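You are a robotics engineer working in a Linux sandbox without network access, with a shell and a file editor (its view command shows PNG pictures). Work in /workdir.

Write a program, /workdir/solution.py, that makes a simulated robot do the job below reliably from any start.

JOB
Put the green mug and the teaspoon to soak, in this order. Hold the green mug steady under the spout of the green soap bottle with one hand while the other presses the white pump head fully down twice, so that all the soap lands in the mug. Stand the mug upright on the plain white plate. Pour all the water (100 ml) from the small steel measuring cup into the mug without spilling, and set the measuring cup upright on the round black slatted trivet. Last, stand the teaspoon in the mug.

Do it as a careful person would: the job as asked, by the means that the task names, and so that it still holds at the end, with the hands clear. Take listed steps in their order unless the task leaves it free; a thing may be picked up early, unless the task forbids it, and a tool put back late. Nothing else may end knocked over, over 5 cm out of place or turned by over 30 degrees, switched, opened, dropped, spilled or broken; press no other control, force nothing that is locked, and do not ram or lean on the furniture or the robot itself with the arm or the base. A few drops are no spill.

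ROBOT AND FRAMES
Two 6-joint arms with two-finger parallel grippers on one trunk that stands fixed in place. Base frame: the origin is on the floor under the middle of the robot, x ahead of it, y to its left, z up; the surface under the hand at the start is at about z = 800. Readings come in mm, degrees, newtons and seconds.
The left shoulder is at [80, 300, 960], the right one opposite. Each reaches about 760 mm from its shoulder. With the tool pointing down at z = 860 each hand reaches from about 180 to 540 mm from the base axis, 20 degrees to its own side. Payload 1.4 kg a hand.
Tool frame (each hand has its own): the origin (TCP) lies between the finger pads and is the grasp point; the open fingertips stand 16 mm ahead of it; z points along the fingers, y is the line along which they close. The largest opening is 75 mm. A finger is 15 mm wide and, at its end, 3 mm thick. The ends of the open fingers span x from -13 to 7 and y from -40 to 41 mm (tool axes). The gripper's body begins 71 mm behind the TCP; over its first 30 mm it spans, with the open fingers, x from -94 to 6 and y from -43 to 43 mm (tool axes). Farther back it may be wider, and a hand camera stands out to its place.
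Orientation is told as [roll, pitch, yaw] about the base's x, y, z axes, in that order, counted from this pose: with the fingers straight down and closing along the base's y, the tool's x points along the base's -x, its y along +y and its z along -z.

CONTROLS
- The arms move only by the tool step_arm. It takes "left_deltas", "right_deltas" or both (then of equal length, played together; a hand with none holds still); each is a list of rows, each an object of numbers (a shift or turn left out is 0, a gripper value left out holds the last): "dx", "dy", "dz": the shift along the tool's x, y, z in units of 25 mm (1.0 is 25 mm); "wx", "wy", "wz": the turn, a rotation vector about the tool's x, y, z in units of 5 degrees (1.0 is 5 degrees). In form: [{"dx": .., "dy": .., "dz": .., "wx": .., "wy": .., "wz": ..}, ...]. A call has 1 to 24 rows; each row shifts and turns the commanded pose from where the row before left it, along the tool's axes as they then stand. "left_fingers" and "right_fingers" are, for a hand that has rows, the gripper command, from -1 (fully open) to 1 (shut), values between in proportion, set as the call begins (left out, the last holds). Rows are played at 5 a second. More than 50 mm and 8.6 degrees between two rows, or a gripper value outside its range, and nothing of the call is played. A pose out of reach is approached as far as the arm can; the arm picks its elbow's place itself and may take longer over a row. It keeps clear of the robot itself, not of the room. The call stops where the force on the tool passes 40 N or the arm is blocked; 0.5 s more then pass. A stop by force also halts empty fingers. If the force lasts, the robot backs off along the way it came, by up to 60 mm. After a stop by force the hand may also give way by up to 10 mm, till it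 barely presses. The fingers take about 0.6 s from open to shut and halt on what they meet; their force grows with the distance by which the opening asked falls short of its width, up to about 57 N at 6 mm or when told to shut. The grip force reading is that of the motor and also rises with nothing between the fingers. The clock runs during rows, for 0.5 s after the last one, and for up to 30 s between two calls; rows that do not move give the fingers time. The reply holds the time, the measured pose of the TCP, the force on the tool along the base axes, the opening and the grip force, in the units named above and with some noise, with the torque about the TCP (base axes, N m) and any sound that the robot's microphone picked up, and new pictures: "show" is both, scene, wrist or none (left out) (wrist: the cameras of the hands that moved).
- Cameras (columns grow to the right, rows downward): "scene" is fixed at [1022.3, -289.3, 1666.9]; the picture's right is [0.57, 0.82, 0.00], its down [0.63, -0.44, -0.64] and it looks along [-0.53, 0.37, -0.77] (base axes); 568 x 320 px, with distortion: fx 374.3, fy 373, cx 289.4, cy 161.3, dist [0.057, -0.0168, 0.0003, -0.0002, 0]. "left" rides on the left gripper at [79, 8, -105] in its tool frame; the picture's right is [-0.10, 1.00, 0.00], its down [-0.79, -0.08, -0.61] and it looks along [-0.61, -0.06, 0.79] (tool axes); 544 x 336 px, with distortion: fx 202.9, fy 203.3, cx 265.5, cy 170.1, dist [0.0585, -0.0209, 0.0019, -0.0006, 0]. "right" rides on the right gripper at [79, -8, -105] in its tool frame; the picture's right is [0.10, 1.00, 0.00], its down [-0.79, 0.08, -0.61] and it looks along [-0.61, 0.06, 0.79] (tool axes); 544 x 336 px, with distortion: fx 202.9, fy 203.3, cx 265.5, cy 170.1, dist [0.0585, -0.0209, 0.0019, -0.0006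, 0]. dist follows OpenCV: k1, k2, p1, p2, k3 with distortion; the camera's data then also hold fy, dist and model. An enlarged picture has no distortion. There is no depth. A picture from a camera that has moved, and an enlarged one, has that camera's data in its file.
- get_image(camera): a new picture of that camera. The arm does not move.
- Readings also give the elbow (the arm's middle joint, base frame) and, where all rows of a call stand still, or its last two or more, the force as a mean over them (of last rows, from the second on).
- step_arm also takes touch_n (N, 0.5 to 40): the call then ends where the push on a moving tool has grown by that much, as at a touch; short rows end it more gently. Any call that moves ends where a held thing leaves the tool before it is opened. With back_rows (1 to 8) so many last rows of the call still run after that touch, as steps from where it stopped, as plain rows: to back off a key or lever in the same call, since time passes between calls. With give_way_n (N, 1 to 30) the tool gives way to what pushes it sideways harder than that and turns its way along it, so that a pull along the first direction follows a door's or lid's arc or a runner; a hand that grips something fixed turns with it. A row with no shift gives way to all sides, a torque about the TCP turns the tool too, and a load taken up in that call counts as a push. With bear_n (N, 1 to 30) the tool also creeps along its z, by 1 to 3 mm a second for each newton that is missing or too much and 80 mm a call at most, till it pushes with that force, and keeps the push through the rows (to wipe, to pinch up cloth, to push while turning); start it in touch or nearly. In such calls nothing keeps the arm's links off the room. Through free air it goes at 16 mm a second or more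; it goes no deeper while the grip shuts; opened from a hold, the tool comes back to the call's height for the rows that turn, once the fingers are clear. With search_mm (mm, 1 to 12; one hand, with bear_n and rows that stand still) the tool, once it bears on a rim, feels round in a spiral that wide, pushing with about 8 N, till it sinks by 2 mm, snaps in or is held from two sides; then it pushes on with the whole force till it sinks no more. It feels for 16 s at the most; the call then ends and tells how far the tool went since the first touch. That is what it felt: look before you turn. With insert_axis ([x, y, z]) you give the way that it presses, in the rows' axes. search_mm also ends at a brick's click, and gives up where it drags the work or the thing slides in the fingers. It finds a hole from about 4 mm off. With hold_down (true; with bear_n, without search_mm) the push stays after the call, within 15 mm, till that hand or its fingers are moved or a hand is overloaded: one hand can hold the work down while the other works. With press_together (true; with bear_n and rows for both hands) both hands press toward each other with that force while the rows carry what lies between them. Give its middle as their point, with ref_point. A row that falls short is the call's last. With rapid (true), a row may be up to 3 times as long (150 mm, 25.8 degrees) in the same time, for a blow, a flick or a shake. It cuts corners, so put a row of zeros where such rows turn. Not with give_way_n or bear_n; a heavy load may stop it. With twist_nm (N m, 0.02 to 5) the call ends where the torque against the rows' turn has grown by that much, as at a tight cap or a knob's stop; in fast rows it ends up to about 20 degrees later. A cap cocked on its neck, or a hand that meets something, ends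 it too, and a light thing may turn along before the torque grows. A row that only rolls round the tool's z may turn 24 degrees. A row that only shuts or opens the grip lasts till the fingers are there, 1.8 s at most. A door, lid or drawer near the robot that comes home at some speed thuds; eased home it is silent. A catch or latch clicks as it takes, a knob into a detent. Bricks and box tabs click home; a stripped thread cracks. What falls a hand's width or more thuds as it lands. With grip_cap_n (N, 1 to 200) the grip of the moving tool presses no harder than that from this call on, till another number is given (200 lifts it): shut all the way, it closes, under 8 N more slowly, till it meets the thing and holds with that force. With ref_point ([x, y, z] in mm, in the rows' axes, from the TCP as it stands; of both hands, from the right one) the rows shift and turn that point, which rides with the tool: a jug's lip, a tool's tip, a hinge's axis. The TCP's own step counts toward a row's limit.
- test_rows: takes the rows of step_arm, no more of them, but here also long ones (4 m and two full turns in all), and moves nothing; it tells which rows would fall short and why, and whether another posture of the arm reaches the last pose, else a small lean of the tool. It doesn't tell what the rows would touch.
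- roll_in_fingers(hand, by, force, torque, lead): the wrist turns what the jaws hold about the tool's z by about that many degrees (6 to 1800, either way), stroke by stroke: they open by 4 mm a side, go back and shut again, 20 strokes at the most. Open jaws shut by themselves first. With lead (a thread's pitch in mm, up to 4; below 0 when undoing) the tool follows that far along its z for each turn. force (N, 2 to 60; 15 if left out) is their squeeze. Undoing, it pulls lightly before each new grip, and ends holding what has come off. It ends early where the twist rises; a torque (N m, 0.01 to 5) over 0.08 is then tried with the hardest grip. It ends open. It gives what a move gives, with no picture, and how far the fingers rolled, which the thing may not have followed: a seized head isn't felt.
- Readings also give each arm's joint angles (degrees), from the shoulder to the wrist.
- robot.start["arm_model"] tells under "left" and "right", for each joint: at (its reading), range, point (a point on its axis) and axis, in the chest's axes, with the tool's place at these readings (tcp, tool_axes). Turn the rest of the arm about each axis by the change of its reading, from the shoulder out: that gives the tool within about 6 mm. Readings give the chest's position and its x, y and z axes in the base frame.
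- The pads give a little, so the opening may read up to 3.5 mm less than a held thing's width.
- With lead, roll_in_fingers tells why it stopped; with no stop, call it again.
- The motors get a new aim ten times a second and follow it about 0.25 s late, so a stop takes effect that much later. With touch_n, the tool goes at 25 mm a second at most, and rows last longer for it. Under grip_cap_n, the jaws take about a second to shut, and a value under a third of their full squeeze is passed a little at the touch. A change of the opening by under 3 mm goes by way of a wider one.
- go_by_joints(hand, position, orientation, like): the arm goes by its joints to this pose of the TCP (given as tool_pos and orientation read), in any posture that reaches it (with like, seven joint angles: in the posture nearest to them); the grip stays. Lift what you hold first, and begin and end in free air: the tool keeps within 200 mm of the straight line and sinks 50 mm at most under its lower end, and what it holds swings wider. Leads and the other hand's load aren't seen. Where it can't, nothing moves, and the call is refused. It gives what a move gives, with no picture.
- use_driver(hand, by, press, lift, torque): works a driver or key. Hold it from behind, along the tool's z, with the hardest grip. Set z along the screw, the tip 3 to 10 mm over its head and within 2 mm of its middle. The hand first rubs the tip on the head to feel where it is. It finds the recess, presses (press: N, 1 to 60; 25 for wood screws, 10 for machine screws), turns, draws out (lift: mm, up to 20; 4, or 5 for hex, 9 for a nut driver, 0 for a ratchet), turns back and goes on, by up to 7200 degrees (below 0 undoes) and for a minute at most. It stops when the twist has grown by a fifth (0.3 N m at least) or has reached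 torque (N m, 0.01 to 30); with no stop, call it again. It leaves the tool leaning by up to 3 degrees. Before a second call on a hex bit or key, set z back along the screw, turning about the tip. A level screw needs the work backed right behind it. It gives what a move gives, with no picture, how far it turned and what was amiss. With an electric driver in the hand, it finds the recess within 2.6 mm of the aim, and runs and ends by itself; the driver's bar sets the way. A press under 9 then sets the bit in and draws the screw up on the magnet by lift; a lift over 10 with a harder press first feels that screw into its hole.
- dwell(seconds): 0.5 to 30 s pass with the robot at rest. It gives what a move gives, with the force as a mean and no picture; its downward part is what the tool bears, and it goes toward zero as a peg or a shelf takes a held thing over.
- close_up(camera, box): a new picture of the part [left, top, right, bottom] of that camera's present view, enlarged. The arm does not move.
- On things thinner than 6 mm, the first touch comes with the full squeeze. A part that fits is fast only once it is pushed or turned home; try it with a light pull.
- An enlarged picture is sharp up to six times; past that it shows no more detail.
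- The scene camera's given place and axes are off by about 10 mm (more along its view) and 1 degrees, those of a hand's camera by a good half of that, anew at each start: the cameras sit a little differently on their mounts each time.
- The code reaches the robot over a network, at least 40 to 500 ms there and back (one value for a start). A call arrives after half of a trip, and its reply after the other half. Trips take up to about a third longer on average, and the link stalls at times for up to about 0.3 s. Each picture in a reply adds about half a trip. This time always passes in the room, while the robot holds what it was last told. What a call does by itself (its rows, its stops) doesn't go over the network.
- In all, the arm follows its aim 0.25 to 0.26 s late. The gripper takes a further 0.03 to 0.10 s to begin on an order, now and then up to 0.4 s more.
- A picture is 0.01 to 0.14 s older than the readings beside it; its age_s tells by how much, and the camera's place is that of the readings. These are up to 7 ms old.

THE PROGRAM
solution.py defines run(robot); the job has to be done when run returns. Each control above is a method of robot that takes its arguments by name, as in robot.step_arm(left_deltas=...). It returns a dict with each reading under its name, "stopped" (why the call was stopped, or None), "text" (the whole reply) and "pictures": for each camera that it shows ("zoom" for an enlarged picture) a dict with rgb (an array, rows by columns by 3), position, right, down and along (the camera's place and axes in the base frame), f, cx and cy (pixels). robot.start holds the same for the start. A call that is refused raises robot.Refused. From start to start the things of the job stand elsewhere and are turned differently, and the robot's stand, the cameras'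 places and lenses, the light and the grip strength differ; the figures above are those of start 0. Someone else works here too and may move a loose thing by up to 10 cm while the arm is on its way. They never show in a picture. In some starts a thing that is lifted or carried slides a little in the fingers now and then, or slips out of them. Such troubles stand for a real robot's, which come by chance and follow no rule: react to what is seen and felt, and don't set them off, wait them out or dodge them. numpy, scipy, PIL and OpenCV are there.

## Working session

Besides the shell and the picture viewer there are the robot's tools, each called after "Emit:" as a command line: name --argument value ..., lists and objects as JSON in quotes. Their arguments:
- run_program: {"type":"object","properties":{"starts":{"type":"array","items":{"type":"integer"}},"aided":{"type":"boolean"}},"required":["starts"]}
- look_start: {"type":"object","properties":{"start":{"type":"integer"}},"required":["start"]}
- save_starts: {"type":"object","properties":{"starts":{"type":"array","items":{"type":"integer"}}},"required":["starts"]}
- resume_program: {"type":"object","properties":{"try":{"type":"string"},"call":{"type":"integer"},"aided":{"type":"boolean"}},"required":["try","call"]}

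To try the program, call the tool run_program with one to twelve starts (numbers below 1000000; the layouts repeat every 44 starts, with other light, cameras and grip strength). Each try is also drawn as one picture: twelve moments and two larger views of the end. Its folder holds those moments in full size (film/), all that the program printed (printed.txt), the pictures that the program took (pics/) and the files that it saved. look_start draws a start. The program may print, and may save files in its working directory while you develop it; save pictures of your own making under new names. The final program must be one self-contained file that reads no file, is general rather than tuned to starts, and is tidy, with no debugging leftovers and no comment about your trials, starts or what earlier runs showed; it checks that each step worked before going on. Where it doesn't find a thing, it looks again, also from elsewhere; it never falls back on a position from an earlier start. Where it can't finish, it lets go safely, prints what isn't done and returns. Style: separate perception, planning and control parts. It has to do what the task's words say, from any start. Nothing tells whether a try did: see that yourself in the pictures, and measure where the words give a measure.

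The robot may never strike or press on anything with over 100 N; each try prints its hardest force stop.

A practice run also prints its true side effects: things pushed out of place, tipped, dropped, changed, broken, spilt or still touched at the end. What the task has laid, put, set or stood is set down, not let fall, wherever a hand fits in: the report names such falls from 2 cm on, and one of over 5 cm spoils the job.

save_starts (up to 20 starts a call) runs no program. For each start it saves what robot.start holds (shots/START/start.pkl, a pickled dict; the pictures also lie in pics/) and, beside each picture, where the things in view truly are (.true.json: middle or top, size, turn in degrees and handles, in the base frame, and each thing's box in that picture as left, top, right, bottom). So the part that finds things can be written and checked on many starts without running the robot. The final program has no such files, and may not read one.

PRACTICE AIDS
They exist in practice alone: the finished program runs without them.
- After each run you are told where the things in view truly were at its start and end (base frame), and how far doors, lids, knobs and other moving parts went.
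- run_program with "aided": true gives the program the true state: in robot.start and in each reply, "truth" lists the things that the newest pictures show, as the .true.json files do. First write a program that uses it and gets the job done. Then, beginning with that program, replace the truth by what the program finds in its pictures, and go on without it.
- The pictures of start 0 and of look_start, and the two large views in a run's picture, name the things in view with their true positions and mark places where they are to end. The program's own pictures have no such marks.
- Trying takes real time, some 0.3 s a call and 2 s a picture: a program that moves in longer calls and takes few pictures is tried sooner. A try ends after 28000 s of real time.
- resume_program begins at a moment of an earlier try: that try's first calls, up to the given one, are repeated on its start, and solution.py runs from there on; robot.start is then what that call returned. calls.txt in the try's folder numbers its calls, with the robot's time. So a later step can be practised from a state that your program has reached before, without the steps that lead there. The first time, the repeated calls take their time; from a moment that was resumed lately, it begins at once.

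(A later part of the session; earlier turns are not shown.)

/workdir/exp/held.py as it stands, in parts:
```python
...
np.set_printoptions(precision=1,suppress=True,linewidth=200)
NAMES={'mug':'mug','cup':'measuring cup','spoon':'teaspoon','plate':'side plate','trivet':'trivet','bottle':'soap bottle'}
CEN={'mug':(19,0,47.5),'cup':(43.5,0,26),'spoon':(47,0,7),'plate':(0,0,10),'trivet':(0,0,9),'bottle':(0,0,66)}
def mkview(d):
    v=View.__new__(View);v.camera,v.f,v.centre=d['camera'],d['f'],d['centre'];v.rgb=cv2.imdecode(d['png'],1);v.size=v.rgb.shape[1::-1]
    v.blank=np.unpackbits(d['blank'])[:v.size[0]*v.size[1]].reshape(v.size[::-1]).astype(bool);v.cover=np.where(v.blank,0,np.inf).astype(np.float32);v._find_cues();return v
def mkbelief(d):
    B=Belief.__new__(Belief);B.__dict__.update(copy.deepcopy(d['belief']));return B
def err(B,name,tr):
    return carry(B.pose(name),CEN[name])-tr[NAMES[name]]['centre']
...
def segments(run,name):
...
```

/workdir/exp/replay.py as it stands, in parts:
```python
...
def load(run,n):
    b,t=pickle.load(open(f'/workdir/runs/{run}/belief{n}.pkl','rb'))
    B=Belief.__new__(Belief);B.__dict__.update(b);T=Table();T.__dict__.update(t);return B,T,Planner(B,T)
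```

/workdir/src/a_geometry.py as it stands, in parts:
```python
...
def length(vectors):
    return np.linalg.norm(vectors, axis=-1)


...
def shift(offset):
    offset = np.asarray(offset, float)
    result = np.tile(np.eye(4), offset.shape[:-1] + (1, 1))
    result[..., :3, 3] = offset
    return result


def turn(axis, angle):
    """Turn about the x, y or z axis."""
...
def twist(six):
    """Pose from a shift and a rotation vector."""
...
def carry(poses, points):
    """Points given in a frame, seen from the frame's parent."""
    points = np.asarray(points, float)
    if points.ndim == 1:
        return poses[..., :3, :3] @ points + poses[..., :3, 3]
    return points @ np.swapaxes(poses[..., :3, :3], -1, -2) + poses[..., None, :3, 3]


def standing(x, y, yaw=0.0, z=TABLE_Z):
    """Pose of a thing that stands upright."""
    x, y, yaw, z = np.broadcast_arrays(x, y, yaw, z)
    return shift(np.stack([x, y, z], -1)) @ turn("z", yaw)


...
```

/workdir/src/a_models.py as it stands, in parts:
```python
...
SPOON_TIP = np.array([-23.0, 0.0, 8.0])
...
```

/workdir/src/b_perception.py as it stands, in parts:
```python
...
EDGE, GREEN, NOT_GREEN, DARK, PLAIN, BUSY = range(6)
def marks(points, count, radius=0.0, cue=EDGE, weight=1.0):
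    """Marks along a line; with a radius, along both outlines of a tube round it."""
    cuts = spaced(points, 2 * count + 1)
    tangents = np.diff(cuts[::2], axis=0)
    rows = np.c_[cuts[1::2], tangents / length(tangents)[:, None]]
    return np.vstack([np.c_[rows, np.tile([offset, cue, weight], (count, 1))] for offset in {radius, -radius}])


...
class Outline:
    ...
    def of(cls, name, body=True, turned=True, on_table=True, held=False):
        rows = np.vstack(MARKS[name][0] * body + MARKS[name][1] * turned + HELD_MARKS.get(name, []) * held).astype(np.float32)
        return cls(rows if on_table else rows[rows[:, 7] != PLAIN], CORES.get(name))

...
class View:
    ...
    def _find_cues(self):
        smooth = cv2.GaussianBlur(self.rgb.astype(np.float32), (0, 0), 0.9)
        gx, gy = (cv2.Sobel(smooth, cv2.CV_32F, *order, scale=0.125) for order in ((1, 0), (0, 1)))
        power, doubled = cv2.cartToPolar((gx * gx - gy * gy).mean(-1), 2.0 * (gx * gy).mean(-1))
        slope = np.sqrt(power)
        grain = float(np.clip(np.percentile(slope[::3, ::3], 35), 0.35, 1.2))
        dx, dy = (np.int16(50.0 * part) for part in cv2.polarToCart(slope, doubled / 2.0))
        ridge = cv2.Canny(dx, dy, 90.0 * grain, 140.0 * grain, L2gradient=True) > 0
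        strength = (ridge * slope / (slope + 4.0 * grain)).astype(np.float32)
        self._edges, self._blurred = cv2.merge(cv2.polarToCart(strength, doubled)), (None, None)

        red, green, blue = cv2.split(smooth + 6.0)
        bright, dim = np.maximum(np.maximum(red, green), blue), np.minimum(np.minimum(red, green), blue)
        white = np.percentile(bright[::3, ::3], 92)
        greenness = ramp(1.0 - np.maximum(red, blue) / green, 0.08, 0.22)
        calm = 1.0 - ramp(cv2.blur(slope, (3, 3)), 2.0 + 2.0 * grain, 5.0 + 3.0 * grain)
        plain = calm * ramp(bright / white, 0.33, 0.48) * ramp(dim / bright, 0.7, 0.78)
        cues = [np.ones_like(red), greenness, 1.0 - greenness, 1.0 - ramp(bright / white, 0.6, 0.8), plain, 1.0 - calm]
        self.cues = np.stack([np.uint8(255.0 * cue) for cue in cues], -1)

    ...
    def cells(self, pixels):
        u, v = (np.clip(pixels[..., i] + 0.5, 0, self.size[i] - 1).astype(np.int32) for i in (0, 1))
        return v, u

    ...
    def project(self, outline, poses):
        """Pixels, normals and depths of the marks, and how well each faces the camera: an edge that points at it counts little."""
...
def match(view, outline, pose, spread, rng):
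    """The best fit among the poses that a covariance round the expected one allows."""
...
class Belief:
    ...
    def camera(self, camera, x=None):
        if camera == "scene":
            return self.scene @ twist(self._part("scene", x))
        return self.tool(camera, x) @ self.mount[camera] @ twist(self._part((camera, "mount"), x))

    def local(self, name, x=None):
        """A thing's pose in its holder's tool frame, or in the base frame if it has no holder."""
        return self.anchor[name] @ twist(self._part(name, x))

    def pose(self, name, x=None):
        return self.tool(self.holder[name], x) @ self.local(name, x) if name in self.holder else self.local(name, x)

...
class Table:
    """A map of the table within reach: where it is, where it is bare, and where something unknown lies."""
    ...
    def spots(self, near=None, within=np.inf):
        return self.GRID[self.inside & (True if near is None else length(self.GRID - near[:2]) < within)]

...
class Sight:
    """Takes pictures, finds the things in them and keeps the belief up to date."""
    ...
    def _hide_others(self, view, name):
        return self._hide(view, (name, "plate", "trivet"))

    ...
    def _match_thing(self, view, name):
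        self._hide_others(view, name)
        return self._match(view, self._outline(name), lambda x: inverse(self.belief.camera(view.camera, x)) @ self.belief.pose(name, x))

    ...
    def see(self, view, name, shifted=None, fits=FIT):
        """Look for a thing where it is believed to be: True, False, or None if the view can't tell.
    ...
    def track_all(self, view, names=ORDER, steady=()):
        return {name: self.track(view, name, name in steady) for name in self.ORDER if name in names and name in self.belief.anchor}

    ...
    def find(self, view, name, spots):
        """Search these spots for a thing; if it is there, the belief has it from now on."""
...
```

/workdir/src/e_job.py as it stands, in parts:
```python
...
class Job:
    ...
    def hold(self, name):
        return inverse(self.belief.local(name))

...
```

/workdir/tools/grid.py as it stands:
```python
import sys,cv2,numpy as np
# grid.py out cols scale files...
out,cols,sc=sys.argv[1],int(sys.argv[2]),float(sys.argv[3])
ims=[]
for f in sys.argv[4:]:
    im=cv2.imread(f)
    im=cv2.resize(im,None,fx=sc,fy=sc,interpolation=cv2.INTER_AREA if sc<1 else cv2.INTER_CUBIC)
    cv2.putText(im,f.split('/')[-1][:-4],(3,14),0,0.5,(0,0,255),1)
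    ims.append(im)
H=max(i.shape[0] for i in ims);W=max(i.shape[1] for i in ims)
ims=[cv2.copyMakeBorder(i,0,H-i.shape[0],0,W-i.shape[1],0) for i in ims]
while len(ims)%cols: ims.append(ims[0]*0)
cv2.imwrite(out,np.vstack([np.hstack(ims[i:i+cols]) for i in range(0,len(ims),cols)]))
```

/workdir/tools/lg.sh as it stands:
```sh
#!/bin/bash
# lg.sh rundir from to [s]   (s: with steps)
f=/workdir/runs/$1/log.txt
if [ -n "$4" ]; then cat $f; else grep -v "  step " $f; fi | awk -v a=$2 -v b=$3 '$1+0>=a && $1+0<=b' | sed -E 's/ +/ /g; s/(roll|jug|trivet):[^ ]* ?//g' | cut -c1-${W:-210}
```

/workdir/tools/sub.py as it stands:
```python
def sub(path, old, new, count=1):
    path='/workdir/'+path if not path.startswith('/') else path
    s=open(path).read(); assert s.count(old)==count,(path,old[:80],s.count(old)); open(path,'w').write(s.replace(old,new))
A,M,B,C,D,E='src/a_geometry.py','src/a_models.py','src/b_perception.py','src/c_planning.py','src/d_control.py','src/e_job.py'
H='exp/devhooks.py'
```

```bash
cd /workdir/exp; python3 - <<'E'
from held import *
R=[]
for f in sorted(glob.glob('/workdir/runs/*/track001.pkl')):
    t=pickle.load(open(f,'rb'))['truth'].get('teaspoon')
    if t and 'handles' in t: R.append(turn('z',-t['yaw']-180)[:3,:3]@np.subtract(t['handles'][0],t['centre']))
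print(len(R),np.mean(R,0),np.std(R,0))
E
```

```text
74 [19.2  0.2  0. ] [0.3 0.3 0. ]
```

```bash
cd /workdir/exp; cat > swingtest.py <<'E'
from held import *
def true_tip(t):
    c=np.array(t['centre']);h=np.array(t['handles'][0]);a=(h-c)/length(h-c);return c-70*a,a
def tip_err(B,tr):
    e=carry(B.pose('spoon'),SPOON_TIP)-true_tip(tr['teaspoon'])[0];return length((e-err(B,'mug',tr))[:2])
def job(run):
    out=[]
    for seg in segments(run,'spoon'):
        pairs=[(a,b) for a,b in zip(seg,seg[1:]) if a['camera']!='scene' and b['camera']=='scene' and 'teaspoon' in b['truth'] and abs(true_tip(b['truth']['teaspoon'])[1][2])>0.75 and 'mug' in a['belief']['anchor']]
        for a,b in pairs[-2:]:
            va,vb=mkview(a),mkview(b);tr=b['truth']
            B=mkbelief(a);S=Sight(None,B);S.table=Table();S.track_all(va,a['names'],a['steady']);S.track_all(vb,b['names'],b['steady'])
            e0=tip_err(B,tr);side=B.holder['spoon'];loc=B.local('spoon');sp=B.spread.copy();st=B.state.copy();an=B.anchor['spoon']
            P=np.arange(-48,49,12.);res=[]
            for p in P:
                B.spread=sp.copy();B.state=st.copy()
                B.hold('spoon',side,shift([0,0,13])@turn('y',p)@shift([0,0,-13])@loc,[3,1.5,3,2,4,3])
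                f=[S._match_thing(v,'spoon')[0] for v in(va,vb)]
                for v in(va,vb): S.see(v,'spoon')
                res.append([tip_err(B,tr)]+[x for m in f for x in(m.fit,m.share,m.surprise)])
            out.append((run,a['n'],e0,np.array(res)))
    return out
if __name__=='__main__':
    from multiprocessing import Pool
    runs=[r.split('/')[-2] for r in sorted(glob.glob('/workdir/runs/*/track001.pkl'))]
    pickle.dump(sum(Pool(2).map(job,runs,1),[]),open('/tmp/swing.pkl','wb'))
E
time OMP_NUM_THREADS=1 timeout 575 python3 swingtest.py; python3 - <<'E'
import pickle,numpy as np
R=pickle.load(open('/tmp/swing.pkl','rb'));P=np.arange(-48,49,12.)
e0=np.array([r[2] for r in R]);print(len(R),'as is',np.percentile(e0,[50,75,90,95,100]).round(1))
for pen in(0,0.001,0.002,0.004):
    e=[]
    for r in R:
        x=r[3];m=x[:,2]*(x[:,1]-.15)-.006*x[:,3]+x[:,5]*(x[:,4]-.15)-.006*x[:,6]-pen*abs(P);e.append(x[m.argmax(),0])
    e=np.array(e);print(pen,np.percentile(e,[50,75,90,95,100]).round(1),[(R[i][0],R[i][1],int(e0[i]),int(e[i])) for i in np.flatnonzero((e>16)|(e0>16))])
print('scene share at 0',np.percentile([r[3][4,5] for r in R],[5,10,25,50]).round(2))
E
```

```text
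multiprocessing.pool.RemoteTraceback: 
"""
Traceback (most recent call last):
  File "/workdir/exp/swingtest.py", line 17, in job
    B.hold('spoon',side,shift([0,0,13])@turn('y',p)@shift([0,0,-13])@loc,[3,1.5,3,2,4,3])
    ~~~~~~^^^^^^^^^^^^^^^^^^^^^^^^^^^^^^^^^^^^^^^^^^^^^^^^^^^^^^^^^^^^^^^^^^^^^^^^^^^^^^^
  File "/workdir/src/b_perception.py", line 389, in hold
    self.place(name, pose, np.full(6, 0.3), side)
    ~~~~~~~~~~^^^^^^^^^^^^^^^^^^^^^^^^^^^^^^^^^^^
  File "/workdir/src/b_perception.py", line 385, in place
    self.define(name, lambda x: np.tile(pose, (len(x), 1, 1)), doubt, holder)
    ~~~~~~~~~~~^^^^^^^^^^^^^^^^^^^^^^^^^^^^^^^^^^^^^^^^^^^^^^^^^^^^^^^^^^^^^^
  File "/workdir/src/b_perception.py", line 380, in define
    self.last_stood.pop(name, None)
    ^^^^^^^^^^^^^^^
AttributeError: 'Belief' object has no attribute 'last_stood'
"""

The above exception was the direct cause of the following exception:

Traceback (most recent call last):
  File "/workdir/exp/swingtest.py", line 26, in <module>
    pickle.dump(sum(Pool(2).map(job,runs,1),[]),open('/tmp/swing.pkl','wb'))
                    ~~~~~~~~~~~^^^^^^^^^^^^
AttributeError: 'Belief' object has no attribute 'last_stood'

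real	0m53.787s
user	1m35.018s
sys	0m2.348s
Traceback (most recent call last):
  File "<stdin>", line 2, in <module>
FileNotFoundError: [Errno 2] No such file or directory: '/tmp/swing.pkl'
```

```bash
cd /workdir/exp; sed -i "s/B=Belief.__new__(Belief);B.__dict__.update/B=Belief.__new__(Belief);B.last_stood={};B.__dict__.update/" held.py; time OMP_NUM_THREADS=1 timeout 575 python3 swingtest.py 2>&1 | tail -3; cat > swingstat.py <<'E'
import pickle,numpy as np
R=pickle.load(open('/tmp/swing.pkl','rb'));P=np.arange(-48,49,12.)
e0=np.array([r[2] for r in R]);print(len(R),'as is',np.percentile(e0,[50,75,90,95,100]).round(1))
for pen in(0,0.001,0.002,0.004):
    e=[]
    for r in R:
        x=r[3];m=x[:,2]*(x[:,1]-.15)-.006*x[:,3]+x[:,5]*(x[:,4]-.15)-.006*x[:,6]-pen*abs(P);e.append(x[m.argmax(),0])
    e=np.array(e);print(pen,np.percentile(e,[50,75,90,95,100]).round(1),[(R[i][0],R[i][1],int(e0[i]),int(e[i])) for i in np.flatnonzero((e>16)|(e0>16))])
print('scene share at 0',np.percentile([r[3][4,5] for r in R],[5,10,25,50]).round(2))
E
python3 swingstat.py
```

```text
106 as is [ 4.   5.5 10.2 17.1 73.2]
0 [ 4.8  8.3 17.7 23.3 75.1] [('038_start115', 156, 10, 18), ('038_start116', 142, 51, 51), ('038_start116', 144, 73, 75), ('038_start116', 165, 2, 23), ('038_start117', 151, 27, 27), ('039_start126', 87, 14, 16), ('039_start126', 89, 17, 19), ('039_start129', 103, 1, 23), ('039_start130', 142, 4, 20), ('041_start131', 101, 8, 37), ('041_start136', 127, 4, 16), ('049_start204', 152, 2, 22), ('050_start204', 176, 7, 35), ('053_start226', 99, 48, 6), ('053_start226', 101, 47, 7)]
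0.001 [ 4.8  7.8 18.2 23.3 75.1] [('038_start115', 156, 10, 18), ('038_start116', 142, 51, 51), ('038_start116', 144, 73, 75), ('038_start116', 165, 2, 23), ('038_start117', 151, 27, 27), ('039_start126', 87, 14, 17), ('039_start126', 89, 17, 18), ('039_start129', 103, 1, 23), ('039_start130', 142, 4, 20), ('041_start131', 101, 8, 37), ('041_start136', 127, 4, 16), ('049_start204', 152, 2, 22), ('050_start204', 176, 7, 31), ('053_start226', 99, 48, 6), ('053_start226', 101, 47, 7)]
0.002 [ 4.8  7.8 17.2 22.8 75.1] [('038_start115', 156, 10, 18), ('038_start116', 142, 51, 51), ('038_start116', 144, 73, 75), ('038_start116', 165, 2, 23), ('038_start117', 151, 27, 27), ('039_start126', 87, 14, 17), ('039_start126', 89, 17, 18), ('039_start129', 103, 1, 23), ('039_start130', 142, 4, 20), ('041_start136', 127, 4, 16), ('049_start204', 152, 2, 22), ('050_start204', 176, 7, 31), ('053_start226', 99, 48, 6), ('053_start226', 101, 47, 7)]
0.004 [ 4.4  7.6 17.2 22.8 75.1] [('038_start115', 156, 10, 18), ('038_start116', 142, 51, 51), ('038_start116', 144, 73, 75), ('038_start116', 165, 2, 23), ('038_start117', 151, 27, 27), ('039_start126', 87, 14, 17), ('039_start126', 89, 17, 18), ('039_start129', 103, 1, 23), ('039_start130', 142, 4, 20), ('041_start136', 127, 4, 16), ('049_start204', 152, 2, 22), ('050_start204', 176, 7, 31), ('053_start226', 99, 48, 6), ('053_start226', 101, 47, 13)]
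scene share at 0 [0.53 0.72 0.83 0.87]
real	1m45.898s
user	3m24.394s
sys	0m1.246s
```

```bash
cd /workdir/exp; python3 - <<'E'
import pickle,numpy as np
np.set_printoptions(precision=2,suppress=True,linewidth=200)
R=pickle.load(open('/tmp/swing.pkl','rb'));P=np.arange(-48,49,12.)
for r in R:
    x=r[3];m=x[:,2]*(x[:,1]-.15)-.006*x[:,3]+x[:,5]*(x[:,4]-.15)-.006*x[:,6];i=m.argmax()
    if r[2]>9 or m[i]-m[4]>0.1 or x[4,4]<0.42 or x[4,5]<0.6: print(r[0],r[1],'e0 %d e(0) %d best p%d e %d gain %.2f'%(r[2],x[4,0],P[i],x[i,0],m[i]-m[4]),'at0',x[4,[1,2,4,5]],'best',x[i,[1,2,4,5]])
E
cd ..; W=170 tools/lg.sh 038_start116 0 2000 | grep -B3 -A22 "view 140 " | cut -c1-170
```

```text
038_start113 95 e0 11 e(0) 11 best p12 e 9 gain 0.13 at0 [-0.05  0.63  0.33  0.82] best [0.2  0.61 0.34 0.78]
038_start113 97 e0 13 e(0) 13 best p12 e 6 gain 0.11 at0 [0.09 0.63 0.14 0.82] best [0.1  0.61 0.27 0.84]
038_start115 156 e0 10 e(0) 10 best p12 e 18 gain 0.09 at0 [0.5  0.45 0.28 0.81] best [0.53 0.43 0.31 0.84]
038_start116 142 e0 51 e(0) 51 best p0 e 51 gain 0.00 at0 [0.48 0.36 0.81 0.71] best [0.48 0.36 0.81 0.71]
038_start116 144 e0 73 e(0) 75 best p0 e 75 gain 0.00 at0 [0.32 0.4  0.78 0.87] best [0.32 0.4  0.78 0.87]
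038_start116 165 e0 2 e(0) 2 best p-12 e 23 gain 0.12 at0 [0.29 0.53 0.53 0.35] best [0.41 0.59 0.58 0.47]
038_start117 151 e0 27 e(0) 27 best p0 e 27 gain 0.00 at0 [0.5  0.49 0.78 0.5 ] best [0.5  0.49 0.78 0.5 ]
038_start118 105 e0 4 e(0) 6 best p12 e 11 gain 0.18 at0 [0.72 0.39 0.51 1.  ] best [0.78 0.37 0.72 1.  ]
039_start126 87 e0 14 e(0) 17 best p-12 e 16 gain 0.01 at0 [0.63 0.37 0.66 0.89] best [0.68 0.39 0.65 0.91]
039_start126 89 e0 17 e(0) 18 best p-12 e 19 gain 0.01 at0 [0.63 0.39 0.7  0.92] best [0.67 0.41 0.71 0.94]
039_start128 104 e0 4 e(0) 3 best p0 e 3 gain 0.00 at0 [0.83 0.47 0.68 0.47] best [0.83 0.47 0.68 0.47]
039_start128 106 e0 1 e(0) 0 best p-12 e 4 gain 0.07 at0 [0.61 0.49 0.42 0.43] best [0.82 0.49 0.43 0.45]
039_start129 103 e0 1 e(0) 2 best p-12 e 23 gain 0.05 at0 [0.74 0.45 0.38 0.78] best [0.75 0.47 0.53 0.69]
039_start130 142 e0 4 e(0) 3 best p-12 e 20 gain 0.14 at0 [0.8  0.41 0.34 0.96] best [0.64 0.41 0.6  0.96]
039_start130 144 e0 0 e(0) 1 best p12 e 0 gain 0.14 at0 [0.75 0.41 0.36 0.96] best [0.78 0.41 0.55 0.94]
041_start123 167 e0 10 e(0) 7 best p-12 e 6 gain 0.00 at0 [0.65 0.43 0.58 0.96] best [0.67 0.45 0.61 0.94]
041_start131 99 e0 8 e(0) 8 best p0 e 8 gain 0.00 at0 [0.37 0.58 0.36 0.86] best [0.37 0.58 0.36 0.86]
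041_start131 101 e0 8 e(0) 11 best p-12 e 37 gain 0.02 at0 [0.18 0.55 0.36 0.86] best [0.51 0.48 0.3  0.84]
041_start134 150 e0 2 e(0) 2 best p12 e 9 gain 0.08 at0 [0.63 0.47 0.39 0.98] best [0.65 0.43 0.53 0.98]
041_start136 127 e0 4 e(0) 4 best p12 e 16 gain 0.06 at0 [0.82 0.39 0.3  0.92] best [0.75 0.41 0.44 0.92]
041_start137 195 e0 5 e(0) 5 best p0 e 5 gain 0.00 at0 [0.78 0.37 0.41 0.88] best [0.78 0.37 0.41 0.88]
049_start204 152 e0 2 e(0) 4 best p12 e 22 gain 0.05 at0 [0.82 0.37 0.32 0.92] best [0.78 0.35 0.44 0.94]
049_start205 114 e0 3 e(0) 2 best p0 e 2 gain 0.00 at0 [0.67 0.53 0.33 0.91] best [0.67 0.53 0.33 0.91]
050_start200 128 e0 1 e(0) 0 best p12 e 5 gain 0.16 at0 [0.21 0.43 0.74 0.73] best [0.68 0.43 0.76 0.73]
050_start204 176 e0 7 e(0) 10 best p24 e 35 gain 0.13 at0 [0.63 0.35 0.01 0.94] best [0.4  0.43 0.32 0.94]
050_start204 178 e0 9 e(0) 13 best p0 e 13 gain 0.00 at0 [0.62 0.35 0.31 0.96] best [0.62 0.35 0.31 0.96]
053_start224 120 e0 2 e(0) 2 best p0 e 2 gain 0.00 at0 [0.78 0.43 0.4  0.98] best [0.78 0.43 0.4  0.98]
053_start226 99 e0 48 e(0) 48 best p-36 e 6 gain 0.55 at0 [ 0.54  0.56 -0.86  0.32] best [0.79 0.58 0.47 0.3 ]
053_start226 101 e0 47 e(0) 46 best p-36 e 7 gain 0.24 at0 [ 0.72  0.52 -0.15  0.34] best [0.79 0.58 0.46 0.31]
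053_start229 87 e0 3 e(0) 3 best p-12 e 9 gain 0.05 at0 [0.52 0.18 0.42 0.98] best [0.26 0.19 0.55 0.98]
053_start235 88 e0 5 e(0) 5 best p0 e 5 gain 0.00 at0 [0.46 0.51 0.36 0.92] best [0.46 0.51 0.36 0.92]
 725.6 view 139 scene bottle:0.50/0.7/0 plate:0.75/0.9/0 mug:0.60/1.0/0 spoon:0.43/0.8/3 
 725.6 check right {'mug': None} | mug err[1 0 0] y0 tilt 0/0
 729.9 BROUGHT spoon Station ('mug', 'plate') 104 1.2
 731.2 view 140 right spoon:0.55/0.4/1 
 731.2 view 141 scene bottle:0.48/1.0/0 plate:0.87/0.8/0 mug:0.56/0.9/0 spoon:F-0.01/0.7/0,0.63/0.9/5 
 731.2 check right {'spoon': True, 'mug': None} | spoon err[ -6 -9 -11] y-28 tilt 67/103 | mug err[1 0 0] y0 tilt 0/0
 731.2 TROUBLE the spoon needs another way
 733.6 RECOVER 141
 733.6 route right 2 m26 gaps [17.4 30.8] to [ 9.3 61.8 38.8 -5.2 -28.1 -17. ]
 739.2 BROUGHT spoon Station ('mug', 'plate') 578 2.6
 740.5 view 142 right spoon:0.43/0.4/0 
 740.5 view 143 scene bottle:0.50/0.9/0 plate:0.78/0.8/0 mug:0.51/0.8/0 spoon:F-0.13/0.8/2,0.73/0.8/9 
 740.5 check right {'spoon': True, 'mug': None} | spoon err[-24 18 -15] y4 tilt 64/85 | mug err[1 0 0] y0 tilt 0/0
 740.5 TROUBLE the spoon needs another way
 743.0 RECOVER 143
 743.0 route right 2 m26 gaps [22.9 33.1] to [ 0.5 63. 47.4 -31.9 32.3 -4.3]
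 749.0 BROUGHT spoon Station ('mug', 'plate') 107 4.0
 750.2 view 144 right spoon:0.39/0.4/0 
 750.2 view 145 scene bottle:0.50/1.0/0 plate:0.89/0.8/0 mug:?0.43/0.8/0,0.57/0.7/3 spoon:0.75/1.0/22 
 750.2 check right {'spoon': True, 'mug': None} | spoon err[-27 -28 -31] y-110 tilt 68/102 | mug err[1 4 0] y-10 tilt 0/0
 750.2 TROUBLE the spoon needs another way
 752.7 RECOVER 145
 752.7 route right 2 m26 gaps [19.6 50. ] to [ 30.1 54.9 49.9 75.8 0.9 -105.3]
 765.5 BROUGHT spoon Station () 4 6.9
 766.8 view 146 right plate:0.59/0.4/2 spoon:0.39/0.4/0 
 766.8 view 147 scene spoon:?0.20/0.5/3,?0.44/0.5/8 
```

```bash
cd /workdir; grep -n "find.*spoon\|have spoon\|TROUBLE\|RECOVER\|PICK" runs/053_start230/log.txt | sed -E 's/ +/ /g' | cut -c1-110 | head -70; grep -c look_at runs/053_start230/log.txt; grep look_at runs/053_start230/log.txt | head -30 | tr '\n' ' '; python3 tools/grid.py view/a.png 2 1.0 runs/053_start230/table.png runs/053_start230/film/11*.png
```

```text
24: 39.9 find scene spoon False 0.41/1.0 
28: 61.7 find left spoon False 0.34/0.9 
33: 67.2 find left spoon False 0.37/0.9 
37: 72.9 find left spoon False 0.41/0.5 
43: 82.6 find right spoon False 0.43/1.0 
47: 88.0 find right spoon True 0.63/0.9 err[109 54 0] y-109 tilt 0/0
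92: 160.8 have spoon [749.8 420.7] -176 True err[112 24 0] y-100 tilt 0/0
103: 191.7 PICK mug left 65 [3.7 3.8 3.8] [-0. 0. -0.]
224: 372.0 find left spoon False -0.08/0.2 err[114 23 0] y-100 tilt 0/0
229: 376.1 PICK cup left 9 [4.3 4.6 4.9] [-0. -0. 0.]
279: 449.7 PICK cup left 4 [0.7 0.9 2.4] [-0. 0. 0.]
299: 472.6 TROUBLE the left arm was stopped: stopped in row 8 (left hand): the held thing left the tool; the c
300: 472.6 RECOVER 71
321: 519.3 PICK cup left 5 [1.1 1.3 2.8] [-0. 0. 0.]
416: 670.0 find left spoon False 0.00/0.0 err[115 23 0] y-100 tilt 0/0
420: 675.7 find scene spoon False 0.44/1.0 
424: 687.5 find left spoon False 0.51/0.3 
429: 693.1 find left spoon False 0.48/0.7 
434: 699.7 find left spoon False -0.69/0.1 
439: 705.0 find left spoon False 0.16/0.6 
443: 711.7 find scene spoon False 0.46/1.0 
447: 722.8 find left spoon False 0.44/0.4 
454: 734.2 find right spoon False 0.55/0.8 
461: 745.3 find left spoon False 0.55/0.5 
466: 753.6 find left spoon False 0.42/0.5 
470: 759.7 find scene spoon False 0.49/1.0 
474: 771.2 find left spoon False 0.60/0.3 
479: 776.6 find left spoon True 0.65/0.4 err[-171 -604 2] y-79 tilt 7/0
496: 805.2 find right spoon False 0.60/0.9 
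501: 813.8 find right spoon False 0.55/0.9 
506: 821.9 find scene spoon False 0.44/1.0 
511: 836.3 find right spoon True 0.64/1.0 err[-39 -7 0] y76 tilt 0/0
519: 851.4 find left spoon False 0.37/1.0 err[-39 -7 0] y76 tilt 0/0
524: 857.9 find left spoon False 0.48/0.5 
529: 864.4 find left spoon False 0.44/0.6 
534: 871.5 find left spoon False 0.51/0.5 
538: 878.1 find scene spoon False 0.47/1.0 
542: 889.5 find left spoon False 0.50/1.0 
547: 895.5 find left spoon False 0.56/0.5 
552: 902.8 find left spoon False 0.58/0.6 
557: 910.2 find left spoon False 0.44/0.5 
30
  98.3 look_at [416.1 -23.5 800. ]  106.2 look_at [416.7 -24.2 800. ]  113.6 look_at [416.9 -23.8 800.1]  123.2 look_at [417.  -24.2 800.1]  133.7 look_at [416.7 -23.8 800.1]  487.7 look_at [416.2  67.  800. ]  660.3 look_at [753.  419.9 800. ]  675.7 look_at [755. 420. 800.]  687.5 look_at [585. 425. 800.]  693.1 look_at [685. 265. 800.]  699.7 look_at [865. 290. 800.]  711.7 look_at [515. 270. 800.]  722.8 look_at [795. 135. 800.]  734.2 look_at [415. 420. 800.]  745.3 look_at [615. 110. 800.]  759.7 look_at [755. 420. 800.]  771.2 look_at [585. 425. 800.]  776.6 look_at [ 464.8 -188.4  807.7]  790.3 look_at [ 464.8 -188.4  807.7]  795.5 look_at [575. -60. 800.]  805.2 look_at [ 295. -185.  800.]  821.9 look_at [ 620. -260.  800.]  836.3 look_at [504.9 385.9 800. ]  851.4 look_at [730. 300. 800.]  857.9 look_at [445. 120. 800.]  864.4 look_at [830. 440. 800.]  878.1 look_at [505. 385. 800.]  889.5 look_at [350. 455. 800.]  895.5 look_at [660. 455. 800.]  902.8 look_at [375. 275. 800.] 
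```

View /workdir/view/a.png

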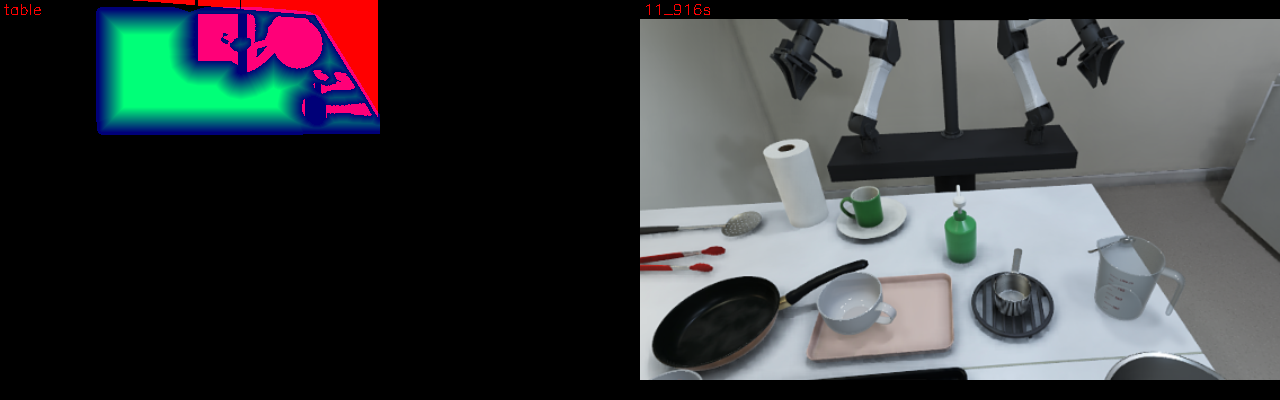

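```bash
cd /workdir; W=150 tools/lg.sh 053_start230 55 92 | grep -v route; W=150 tools/lg.sh 053_start230 680 694| grep -v route; W=150 tools/lg.sh 053_start230 760 772| grep -v route; W=150 tools/lg.sh 053_start230 830 852| grep -v route; grep have runs/053_start230/log.txt
```

```text
 61.7 view 4 left bottle:0.76/1.0/1,0.64/0.9/0,0.64/0.9/0 plate:0.90/1.0/0,-,- mug:0.93/0.6/0,-,- cup:0.73/1.0/0,0.73/1.0/0,0.61/1.0/3 ['mug']
 61.7 find left spoon False 0.34/0.9 
 67.2 find left plate False -0.06/1.0 err[4 5 0] y0 tilt 0/0
 67.2 view 5 left bottle:0.59/1.0/5 plate:F-0.05/1.0/0,F-0.07/1.0/0 mug:0.66/1.0/1 cup:0.64/1.0/1 ['mug']
 67.2 find left spoon False 0.37/0.9 
 72.9 view 6 left bottle:0.56/0.6/0 plate:?0.03/0.8/1,?0.03/0.8/1 mug:0.68/0.9/1 cup:0.65/1.0/1 ['mug']
 72.9 find left spoon False 0.41/0.5 
 82.6 view 7 right bottle:0.81/0.4/5 plate:0.71/0.8/5 ['mug']
 82.6 find right spoon False 0.43/1.0 
 88.0 view 8 right bottle:0.68/1.0/1 plate:0.74/1.0/0 mug:0.83/1.0/1 cup:0.84/1.0/0 ['mug']
 88.0 find right spoon True 0.63/0.9 err[109 54 0] y-109 tilt 0/0
 687.5 find left spoon False 0.51/0.3 
 687.5 view 100 left 
 687.5 look_at [585. 425. 800.]
 693.1 find left spoon False 0.48/0.7 
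 693.1 view 101 left cup:0.48/1.0/2 
 693.1 look_at [685. 265. 800.]
 771.2 find left spoon False 0.60/0.3 
 771.2 view 108 left bottle:0.54/1.0/1 plate:?-0.20/0.8/0 cup:?0.38/0.4/0 
 771.2 look_at [585. 425. 800.]
 836.3 find right spoon True 0.64/1.0 err[-39 -7 0] y76 tilt 0/0
 836.3 view 114 right bottle:0.69/0.4/0 cup:0.58/0.4/1 
 836.3 look_at [504.9 385.9 800. ]
 851.4 find left spoon False 0.37/1.0 err[-39 -7 0] y76 tilt 0/0
 851.4 view 115 left spoon:F-0.91/1.0/0,F-0.91/1.0/0 
 851.4 look_at [730. 300. 800.]
 160.8   have bottle [580.6   3.3] -179 True err[1 3 0] y0 tilt 0/0
 160.8   have trivet [761.2 106.6] 0 True err[-2  5 -1] y0 tilt 0/0
 160.8   have plate [ 418.2 -250.2] 0 True err[1 3 0] y0 tilt 0/0
 160.8   have mug [416.1 -24. ] 17 True err[1 3 1] y0 tilt 0/0
 160.8   have roll [ 372.4 -446.9] 0 True 
 160.8   have jug [770.7 344.4] 0 True 
 160.8   have cup [414.7 230. ] -20 True err[1 4 0] y0 tilt 0/0
 160.8   have spoon [749.8 420.7] -176 True err[112  24   0] y-100 tilt 0/0
```

```bash
cd /workdir; python3 tools/grid.py view/a.png 3 0.62 runs/053_start230/v{004,005,100,101,102,105,108,115,116}.jpg
```

```text
(no output)
```

View /workdir/view/a.png

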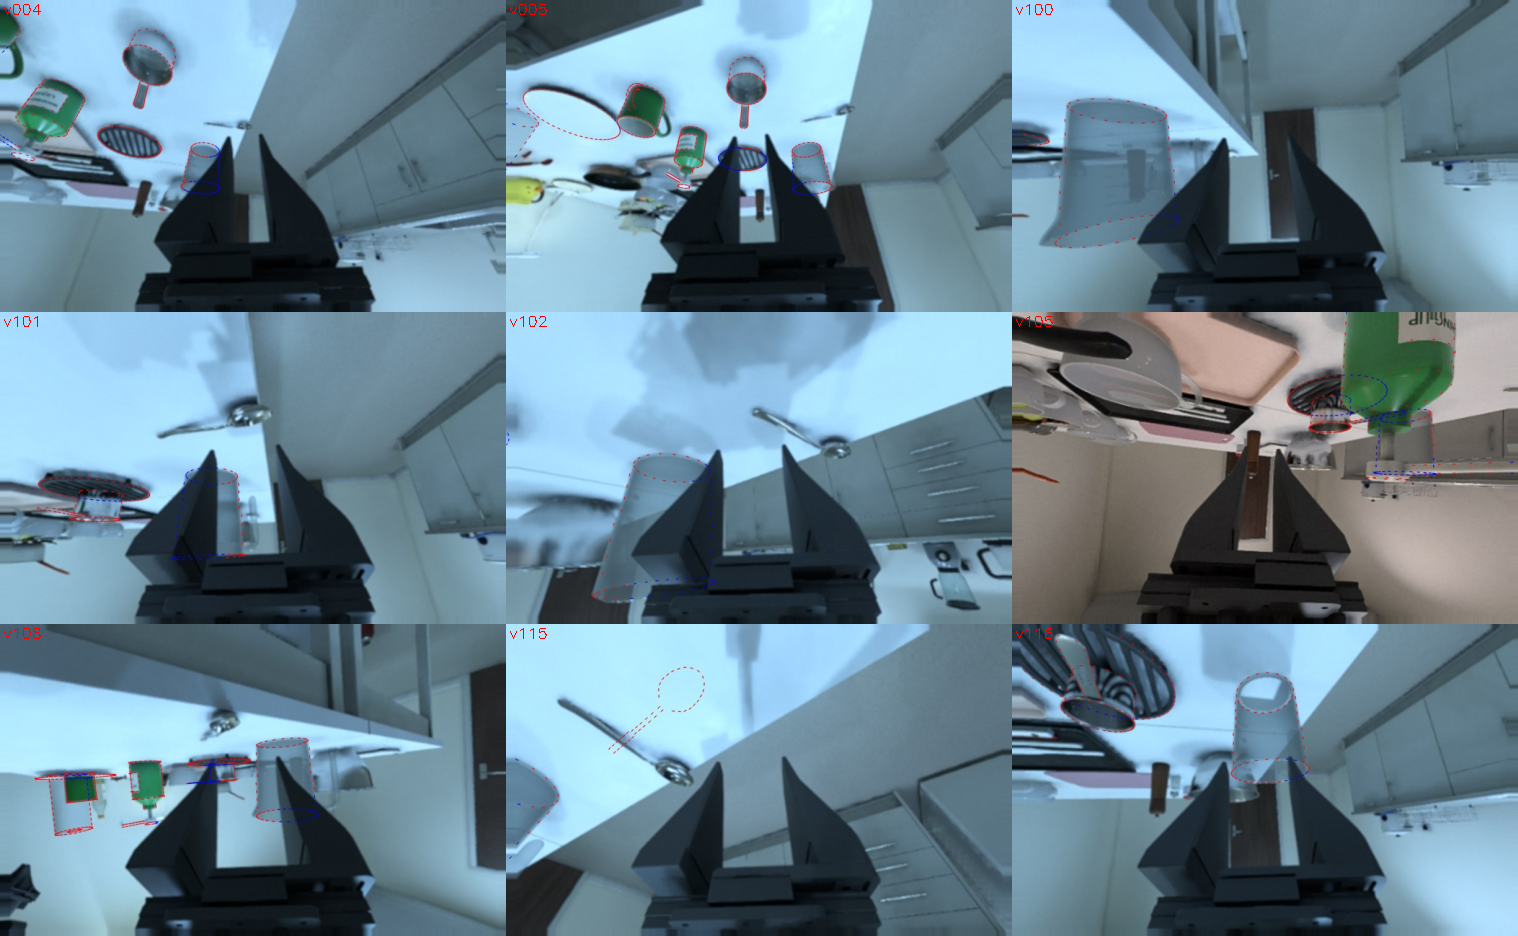

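```bash
cd /workdir/exp; cat > edgetest.py <<'E'
from held import *
run=sys.argv[1]
for n in map(int,sys.argv[2:]):
    d=pickle.load(open(f'/workdir/runs/{run}/track{n:03d}.pkl','rb'));B=mkbelief(d);S=Sight(None,B);S.table=Table();v=mkview(d);t=d['truth']['teaspoon']
    P=standing(*t['centre'][:2],t['yaw']+180)@shift([-47,0,0])
    eye=S._hide_others(v,'spoon');sp=np.diag(np.square([6.,6,4,1,1,3]))
    m=match(v,Outline.of('spoon'),eye@P,sp,S.rng);m2=match(v,Outline.of('spoon',on_table=False),eye@P,sp,S.rng)
    o=Outline.of('spoon');pose=(eye@P@twist(m2.step))[None];px,nr,dp,fc=v.project(o,pose);cells=v.cells(px);cue=o.marks[:,7].astype(int)
    print(n,v.camera,'fit %.2f/%.1f noplain %.2f'%(m.fit,m.share,m2.fit),m2.step[:3],'dist %d'%length(pose[0,:3,3]),'elev %d'%np.degrees(np.arcsin((B.camera(v.camera)[2,3]-800)/length(pose[0,:3,3]))),'plain',(v.cues[cells+(cue,)][0][cue==PLAIN]//26),'busy',v.cues[cells+(cue,)][0][cue==BUSY]//26)
    print('   found',S.find(v,'spoon',S.table.spots(P[:3,3],300)),'%.2f'%S.first.fit,err(B,'spoon',d['truth']) if 'spoon' in B.anchor else '')
E
python3 edgetest.py 053_start230 4 5 8 101 102 108 114 115
```

```text
4 left fit -0.01/1.0 noplain 0.61 [-15.8   2.1   2.4] dist 552 elev 39 plain [0 0 0 0 0 0 0 1 0 0 0 0 0 0 0 0 0 0 0 0] busy [9 9 7 9 9]
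   found False -0.03 
5 left fit 0.07/1.0 noplain 0.60 [-0.3  7.2  5.3] dist 564 elev 39 plain [0 1 4 1 0 0 0 1 0 1 3 1 1 3 4 3 2 2 1 1] busy [9 9 9 9 9]
   found False 0.22 
8 right fit 0.34/1.0 noplain 0.58 [-1.   2.9  3. ] dist 922 elev 22 plain [0 6 9 6 0 9 0 0 0 1 9 9 5 0 9 9 9 9 9 9] busy [9 9 9 9 9]
   found True 0.65 [123.1  68.9   0. ]
101 left fit 0.02/1.0 noplain 0.66 [-7.1  4.6  1.1] dist 195 elev 39 plain [0 0 0 0 0 0 2 1 0 0 0 0 0 0 0 0 0 0 0 0] busy [9 8 9 9 9]
   found False 0.13 
102 left fit 0.07/1.0 noplain 0.62 [-2.7  0.5  2.5] dist 244 elev 27 plain [1 0 0 0 0 0 1 0 0 0 0 0 0 0 0 0 0 0 0 0] busy [9 9 9 2 9]
   found False 0.21 
108 left fit -0.03/1.0 noplain 0.53 [-0.1  4.  -0.1] dist 201 elev 18 plain [0 0 2 0 0 3 0 0 0 0 0 2 3 0 1 1 1 1 2 1] busy [9 9 9 9 9]
   found False 0.49 
114 right fit 0.41/1.0 noplain 0.74 [ 1.4 -3.2 -7.2] dist 785 elev 10 plain [0 4 9 4 0 0 0 0 7 9 9 9 9 9 0 0 0 0 8 0] busy [9 9 9 9 9]
   found True 0.71 [-168.8  267.7    0. ]
115 left fit 0.37/1.0 noplain 0.91 [-5.7  2.3  0.6] dist 243 elev 46 plain [0 0 3 0 0 5 1 0 0 0 2 1 0 3 3 2 0 0 0 0] busy [9 9 9 9 9]
   found False 0.39 [-39.1  -7.4   0. ]
```

```bash
cd /workdir/exp; python3 - <<'E'
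from held import *
R=[]
for r in sorted(glob.glob('/workdir/runs/*/track001.pkl')):
    run=r.split('/')[-2]
    for n in range(1,12):
        d=pickle.load(open(r.replace('001','%03d'%n),'rb'));im=cv2.imdecode(d['png'],1)[::3,::3].reshape(-1,3).astype(float)+6
        l=im.mean(1);w=np.median(im[l>=np.percentile(l,80)],0);R.append((run,n,d['camera'],w,w.min()/w.max()))
a=np.array([x[4] for x in R]);print(np.percentile(a,[0,1,2,5,10,25,50]).round(2))
seen=set()
for x in sorted(R,key=lambda x:x[4]):
    if (x[0],x[2]) not in seen and len(seen)<16: seen.add((x[0],x[2]));print(x[0],x[1],x[2],x[3],round(x[4],2))
print([ (x[1],x[2][0],x[3]) for x in R if x[0]=='053_start230'])
E
```

```text
[0.7 0.8 0.9 0.9 0.9 0.9 1. ]
053_start230 4 left [169. 222. 259.] 0.65
044_start86 2 left [198. 221. 243.] 0.81
038_start109 1 scene [208. 234. 253.] 0.82
039_start109 1 scene [208. 234. 253.] 0.82
039_start129 1 scene [192. 214. 229.] 0.84
053_start224 3 right [185. 200. 216.] 0.86
053_start224 2 left [194. 206. 224.] 0.87
039_start124 2 left [225. 235. 259.] 0.87
041_start124 2 left [225. 235. 259.] 0.87
038_start119 2 left [203. 218. 232.] 0.88
038_start100 9 right [199. 214. 227.] 0.88
053_start226 2 left [217. 231. 246.] 0.88
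039_start128 10 left [216. 224. 244.] 0.89
038_start118 9 right [218. 232. 245.] 0.89
053_start228 1 scene [203. 217. 227.] 0.89
038_start63 10 scene [194. 207. 216.] 0.9
[(1, 's', array([200., 207., 215.])), (2, 'l', array([179., 234., 261.])), (3, 'r', array([212., 203., 197.])), (4, 'l', array([169., 222., 259.])), (5, 'l', array([187., 241., 261.])), (6, 'l', array([180., 235., 261.])), (7, 'r', array([211., 201., 195.])), (8, 'r', array([202., 193., 190.])), (9, 'r', array([220., 212., 207.])), (10, 'r', array([197., 189., 184.])), (11, 'r', array([218., 208., 202.]))]
```

```bash
cd /workdir/exp; cat > fitreg.py <<'E'
from held import *
def job(f):
    d=pickle.load(open(f,'rb'));B=mkbelief(d);S=Sight(None,B);S.table=Table();S.turn_votes=copy.deepcopy(d['votes']);v=mkview(d);out={}
    for name in B.anchor:
        S.last=None;S.turn_votes=copy.deepcopy(d['votes']);B2=mkbelief(d);S.belief=B2;S.rng=np.random.default_rng(0);r=S.see(v,name)
        if S.last is not None and S.last.share>0.4: out[f,name,d['camera']=='scene']=(S.last.fit,r)
    return out
if __name__=='__main__':
    from multiprocessing import Pool
    fs=sorted(glob.glob('/workdir/runs/0[45]*/track*.pkl'))[::7]+sorted(glob.glob('/workdir/runs/053_start230/track*.pkl'));o={}
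    for x in Pool(2).map(job,fs,8): o.update(x)
    pickle.dump(o,open(sys.argv[1],'wb'))
E
time OMP_NUM_THREADS=1 python3 fitreg.py /tmp/fit0.pkl; cd ..;  PYTHONPATH=tools:$PYTHONPATH python3 - <<'E'
from sub import *
sub(B,'''        red, green, blue = cv2.split(smooth + 6.0)
''','''        sample = smooth[::3, ::3].reshape(-1, 3) + 6.0
        cast = np.median(sample[sample.sum(1) >= np.percentile(sample.sum(1), 80)], axis=0)
        red, green, blue = cv2.split((smooth + 6.0) * (cast.mean() / cast))
''')
E
cd exp; OMP_NUM_THREADS=1 python3 fitreg.py /tmp/fit1.pkl; cat > fitcmp.py <<'E'
import pickle,sys,numpy as np
a,b=(pickle.load(open(f,'rb')) for f in sys.argv[1:3])
for name in('mug','cup','spoon','bottle','plate','trivet','roll','jug'):
    for sc in(True,False):
        K=[k for k in a if k in b and k[1]==name and k[2]==sc and '230' not in k[0]];d=np.array([b[k][0]-a[k][0] for k in K])
        print(name,'scene' if sc else 'hand',len(K),np.percentile(d,[1,10,50,90,99]).round(2),'True',sum(a[k][1] is True for k in K),sum(b[k][1] is True for k in K),'False',sum(a[k][1] is False for k in K),sum(b[k][1] is False for k in K))
K=[k for k in a if k in b and '230' in k[0] and not k[2]];print('230',len(K),sum(a[k][1] is True for k in K),sum(b[k][1] is True for k in K))
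E
python3 fitcmp.py /tmp/fit0.pkl /tmp/fit1.pkl; python3 edgetest.py 053_start230 4 5 101 102 108 115
```

```text
mug scene 206 [-0.01 -0.    0.    0.02  0.04] True 203 203 False 3 3
mug hand 213 [-0.07 -0.01  0.    0.03  0.06] True 205 205 False 0 0
cup scene 216 [0. 0. 0. 0. 0.] True 215 215 False 0 0
cup hand 205 [0. 0. 0. 0. 0.] True 201 201 False 0 0
spoon scene 167 [0. 0. 0. 0. 0.] True 163 163 False 1 1
spoon hand 153 [-0.  0.  0.  0.  0.] True 132 132 False 1 1
bottle scene 237 [-0.02 -0.    0.01  0.03  0.06] True 236 236 False 0 0
bottle hand 176 [-0.01 -0.    0.    0.02  0.03] True 174 174 False 0 0
plate scene 157 [0. 0. 0. 0. 0.] True 156 156 False 0 0
plate hand 107 [0.   0.   0.   0.   0.01] True 94 94 False 4 4
trivet scene 73 [0. 0. 0. 0. 0.] True 73 73 False 0 0
trivet hand 170 [-0.02 -0.    0.    0.    0.01] True 169 170 False 0 0
roll scene 37 [0. 0. 0. 0. 0.] True 37 37 False 0 0
roll hand 67 [0. 0. 0. 0. 0.] True 63 63 False 2 2
jug scene 37 [0. 0. 0. 0. 0.] True 37 37 False 0 0
jug hand 159 [0. 0. 0. 0. 0.] True 159 159 False 0 0
230 229 183 208
4 left fit 0.52/1.0 noplain 0.61 [-15.8   2.1   2.4] dist 552 elev 39 plain [9 0 9 9 0 7 2 9 4 7 9 9 9 9 9 9 9 9 9 9] busy [9 9 7 9 9]
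   found False 0.50 
5 left fit 0.50/1.0 noplain 0.60 [-0.3  7.2  5.3] dist 564 elev 39 plain [9 5 9 9 0 0 1 9 9 9 9 9 9 9 9 9 9 9 9 9] busy [9 9 9 9 9]
   found False 0.53 
101 left fit 0.61/1.0 noplain 0.66 [-7.1  4.6  1.1] dist 195 elev 39 plain [9 0 9 9 0 9 9 9 9 9 9 9 9 9 9 9 9 9 9 9] busy [9 8 9 9 9]
   found False 0.58 
102 left fit 0.57/1.0 noplain 0.62 [-2.7  0.5  2.5] dist 244 elev 27 plain [9 0 9 9 0 9 9 0 9 9 9 9 9 0 0 2 9 9 9 9] busy [9 9 9 2 9]
   found True 0.60 [-0.1  9.2 -0. ]
108 left fit 0.41/1.0 noplain 0.53 [-0.1  4.  -0.1] dist 201 elev 18 plain [7 9 9 9 0 9 8 9 9 0 9 9 9 0 9 9 9 9 9 5] busy [9 9 9 9 9]
   found False 0.57 
115 left fit 0.84/1.0 noplain 0.91 [-5.7  2.3  0.6] dist 243 elev 46 plain [0 0 9 9 0 9 9 0 9 9 9 9 9 9 9 9 9 9 9 9] busy [9 9 9 9 9]
   found True 0.85 [-0.3  6.4  0. ]
real	1m13.045s
user	2m21.377s
sys	0m1.716s
```

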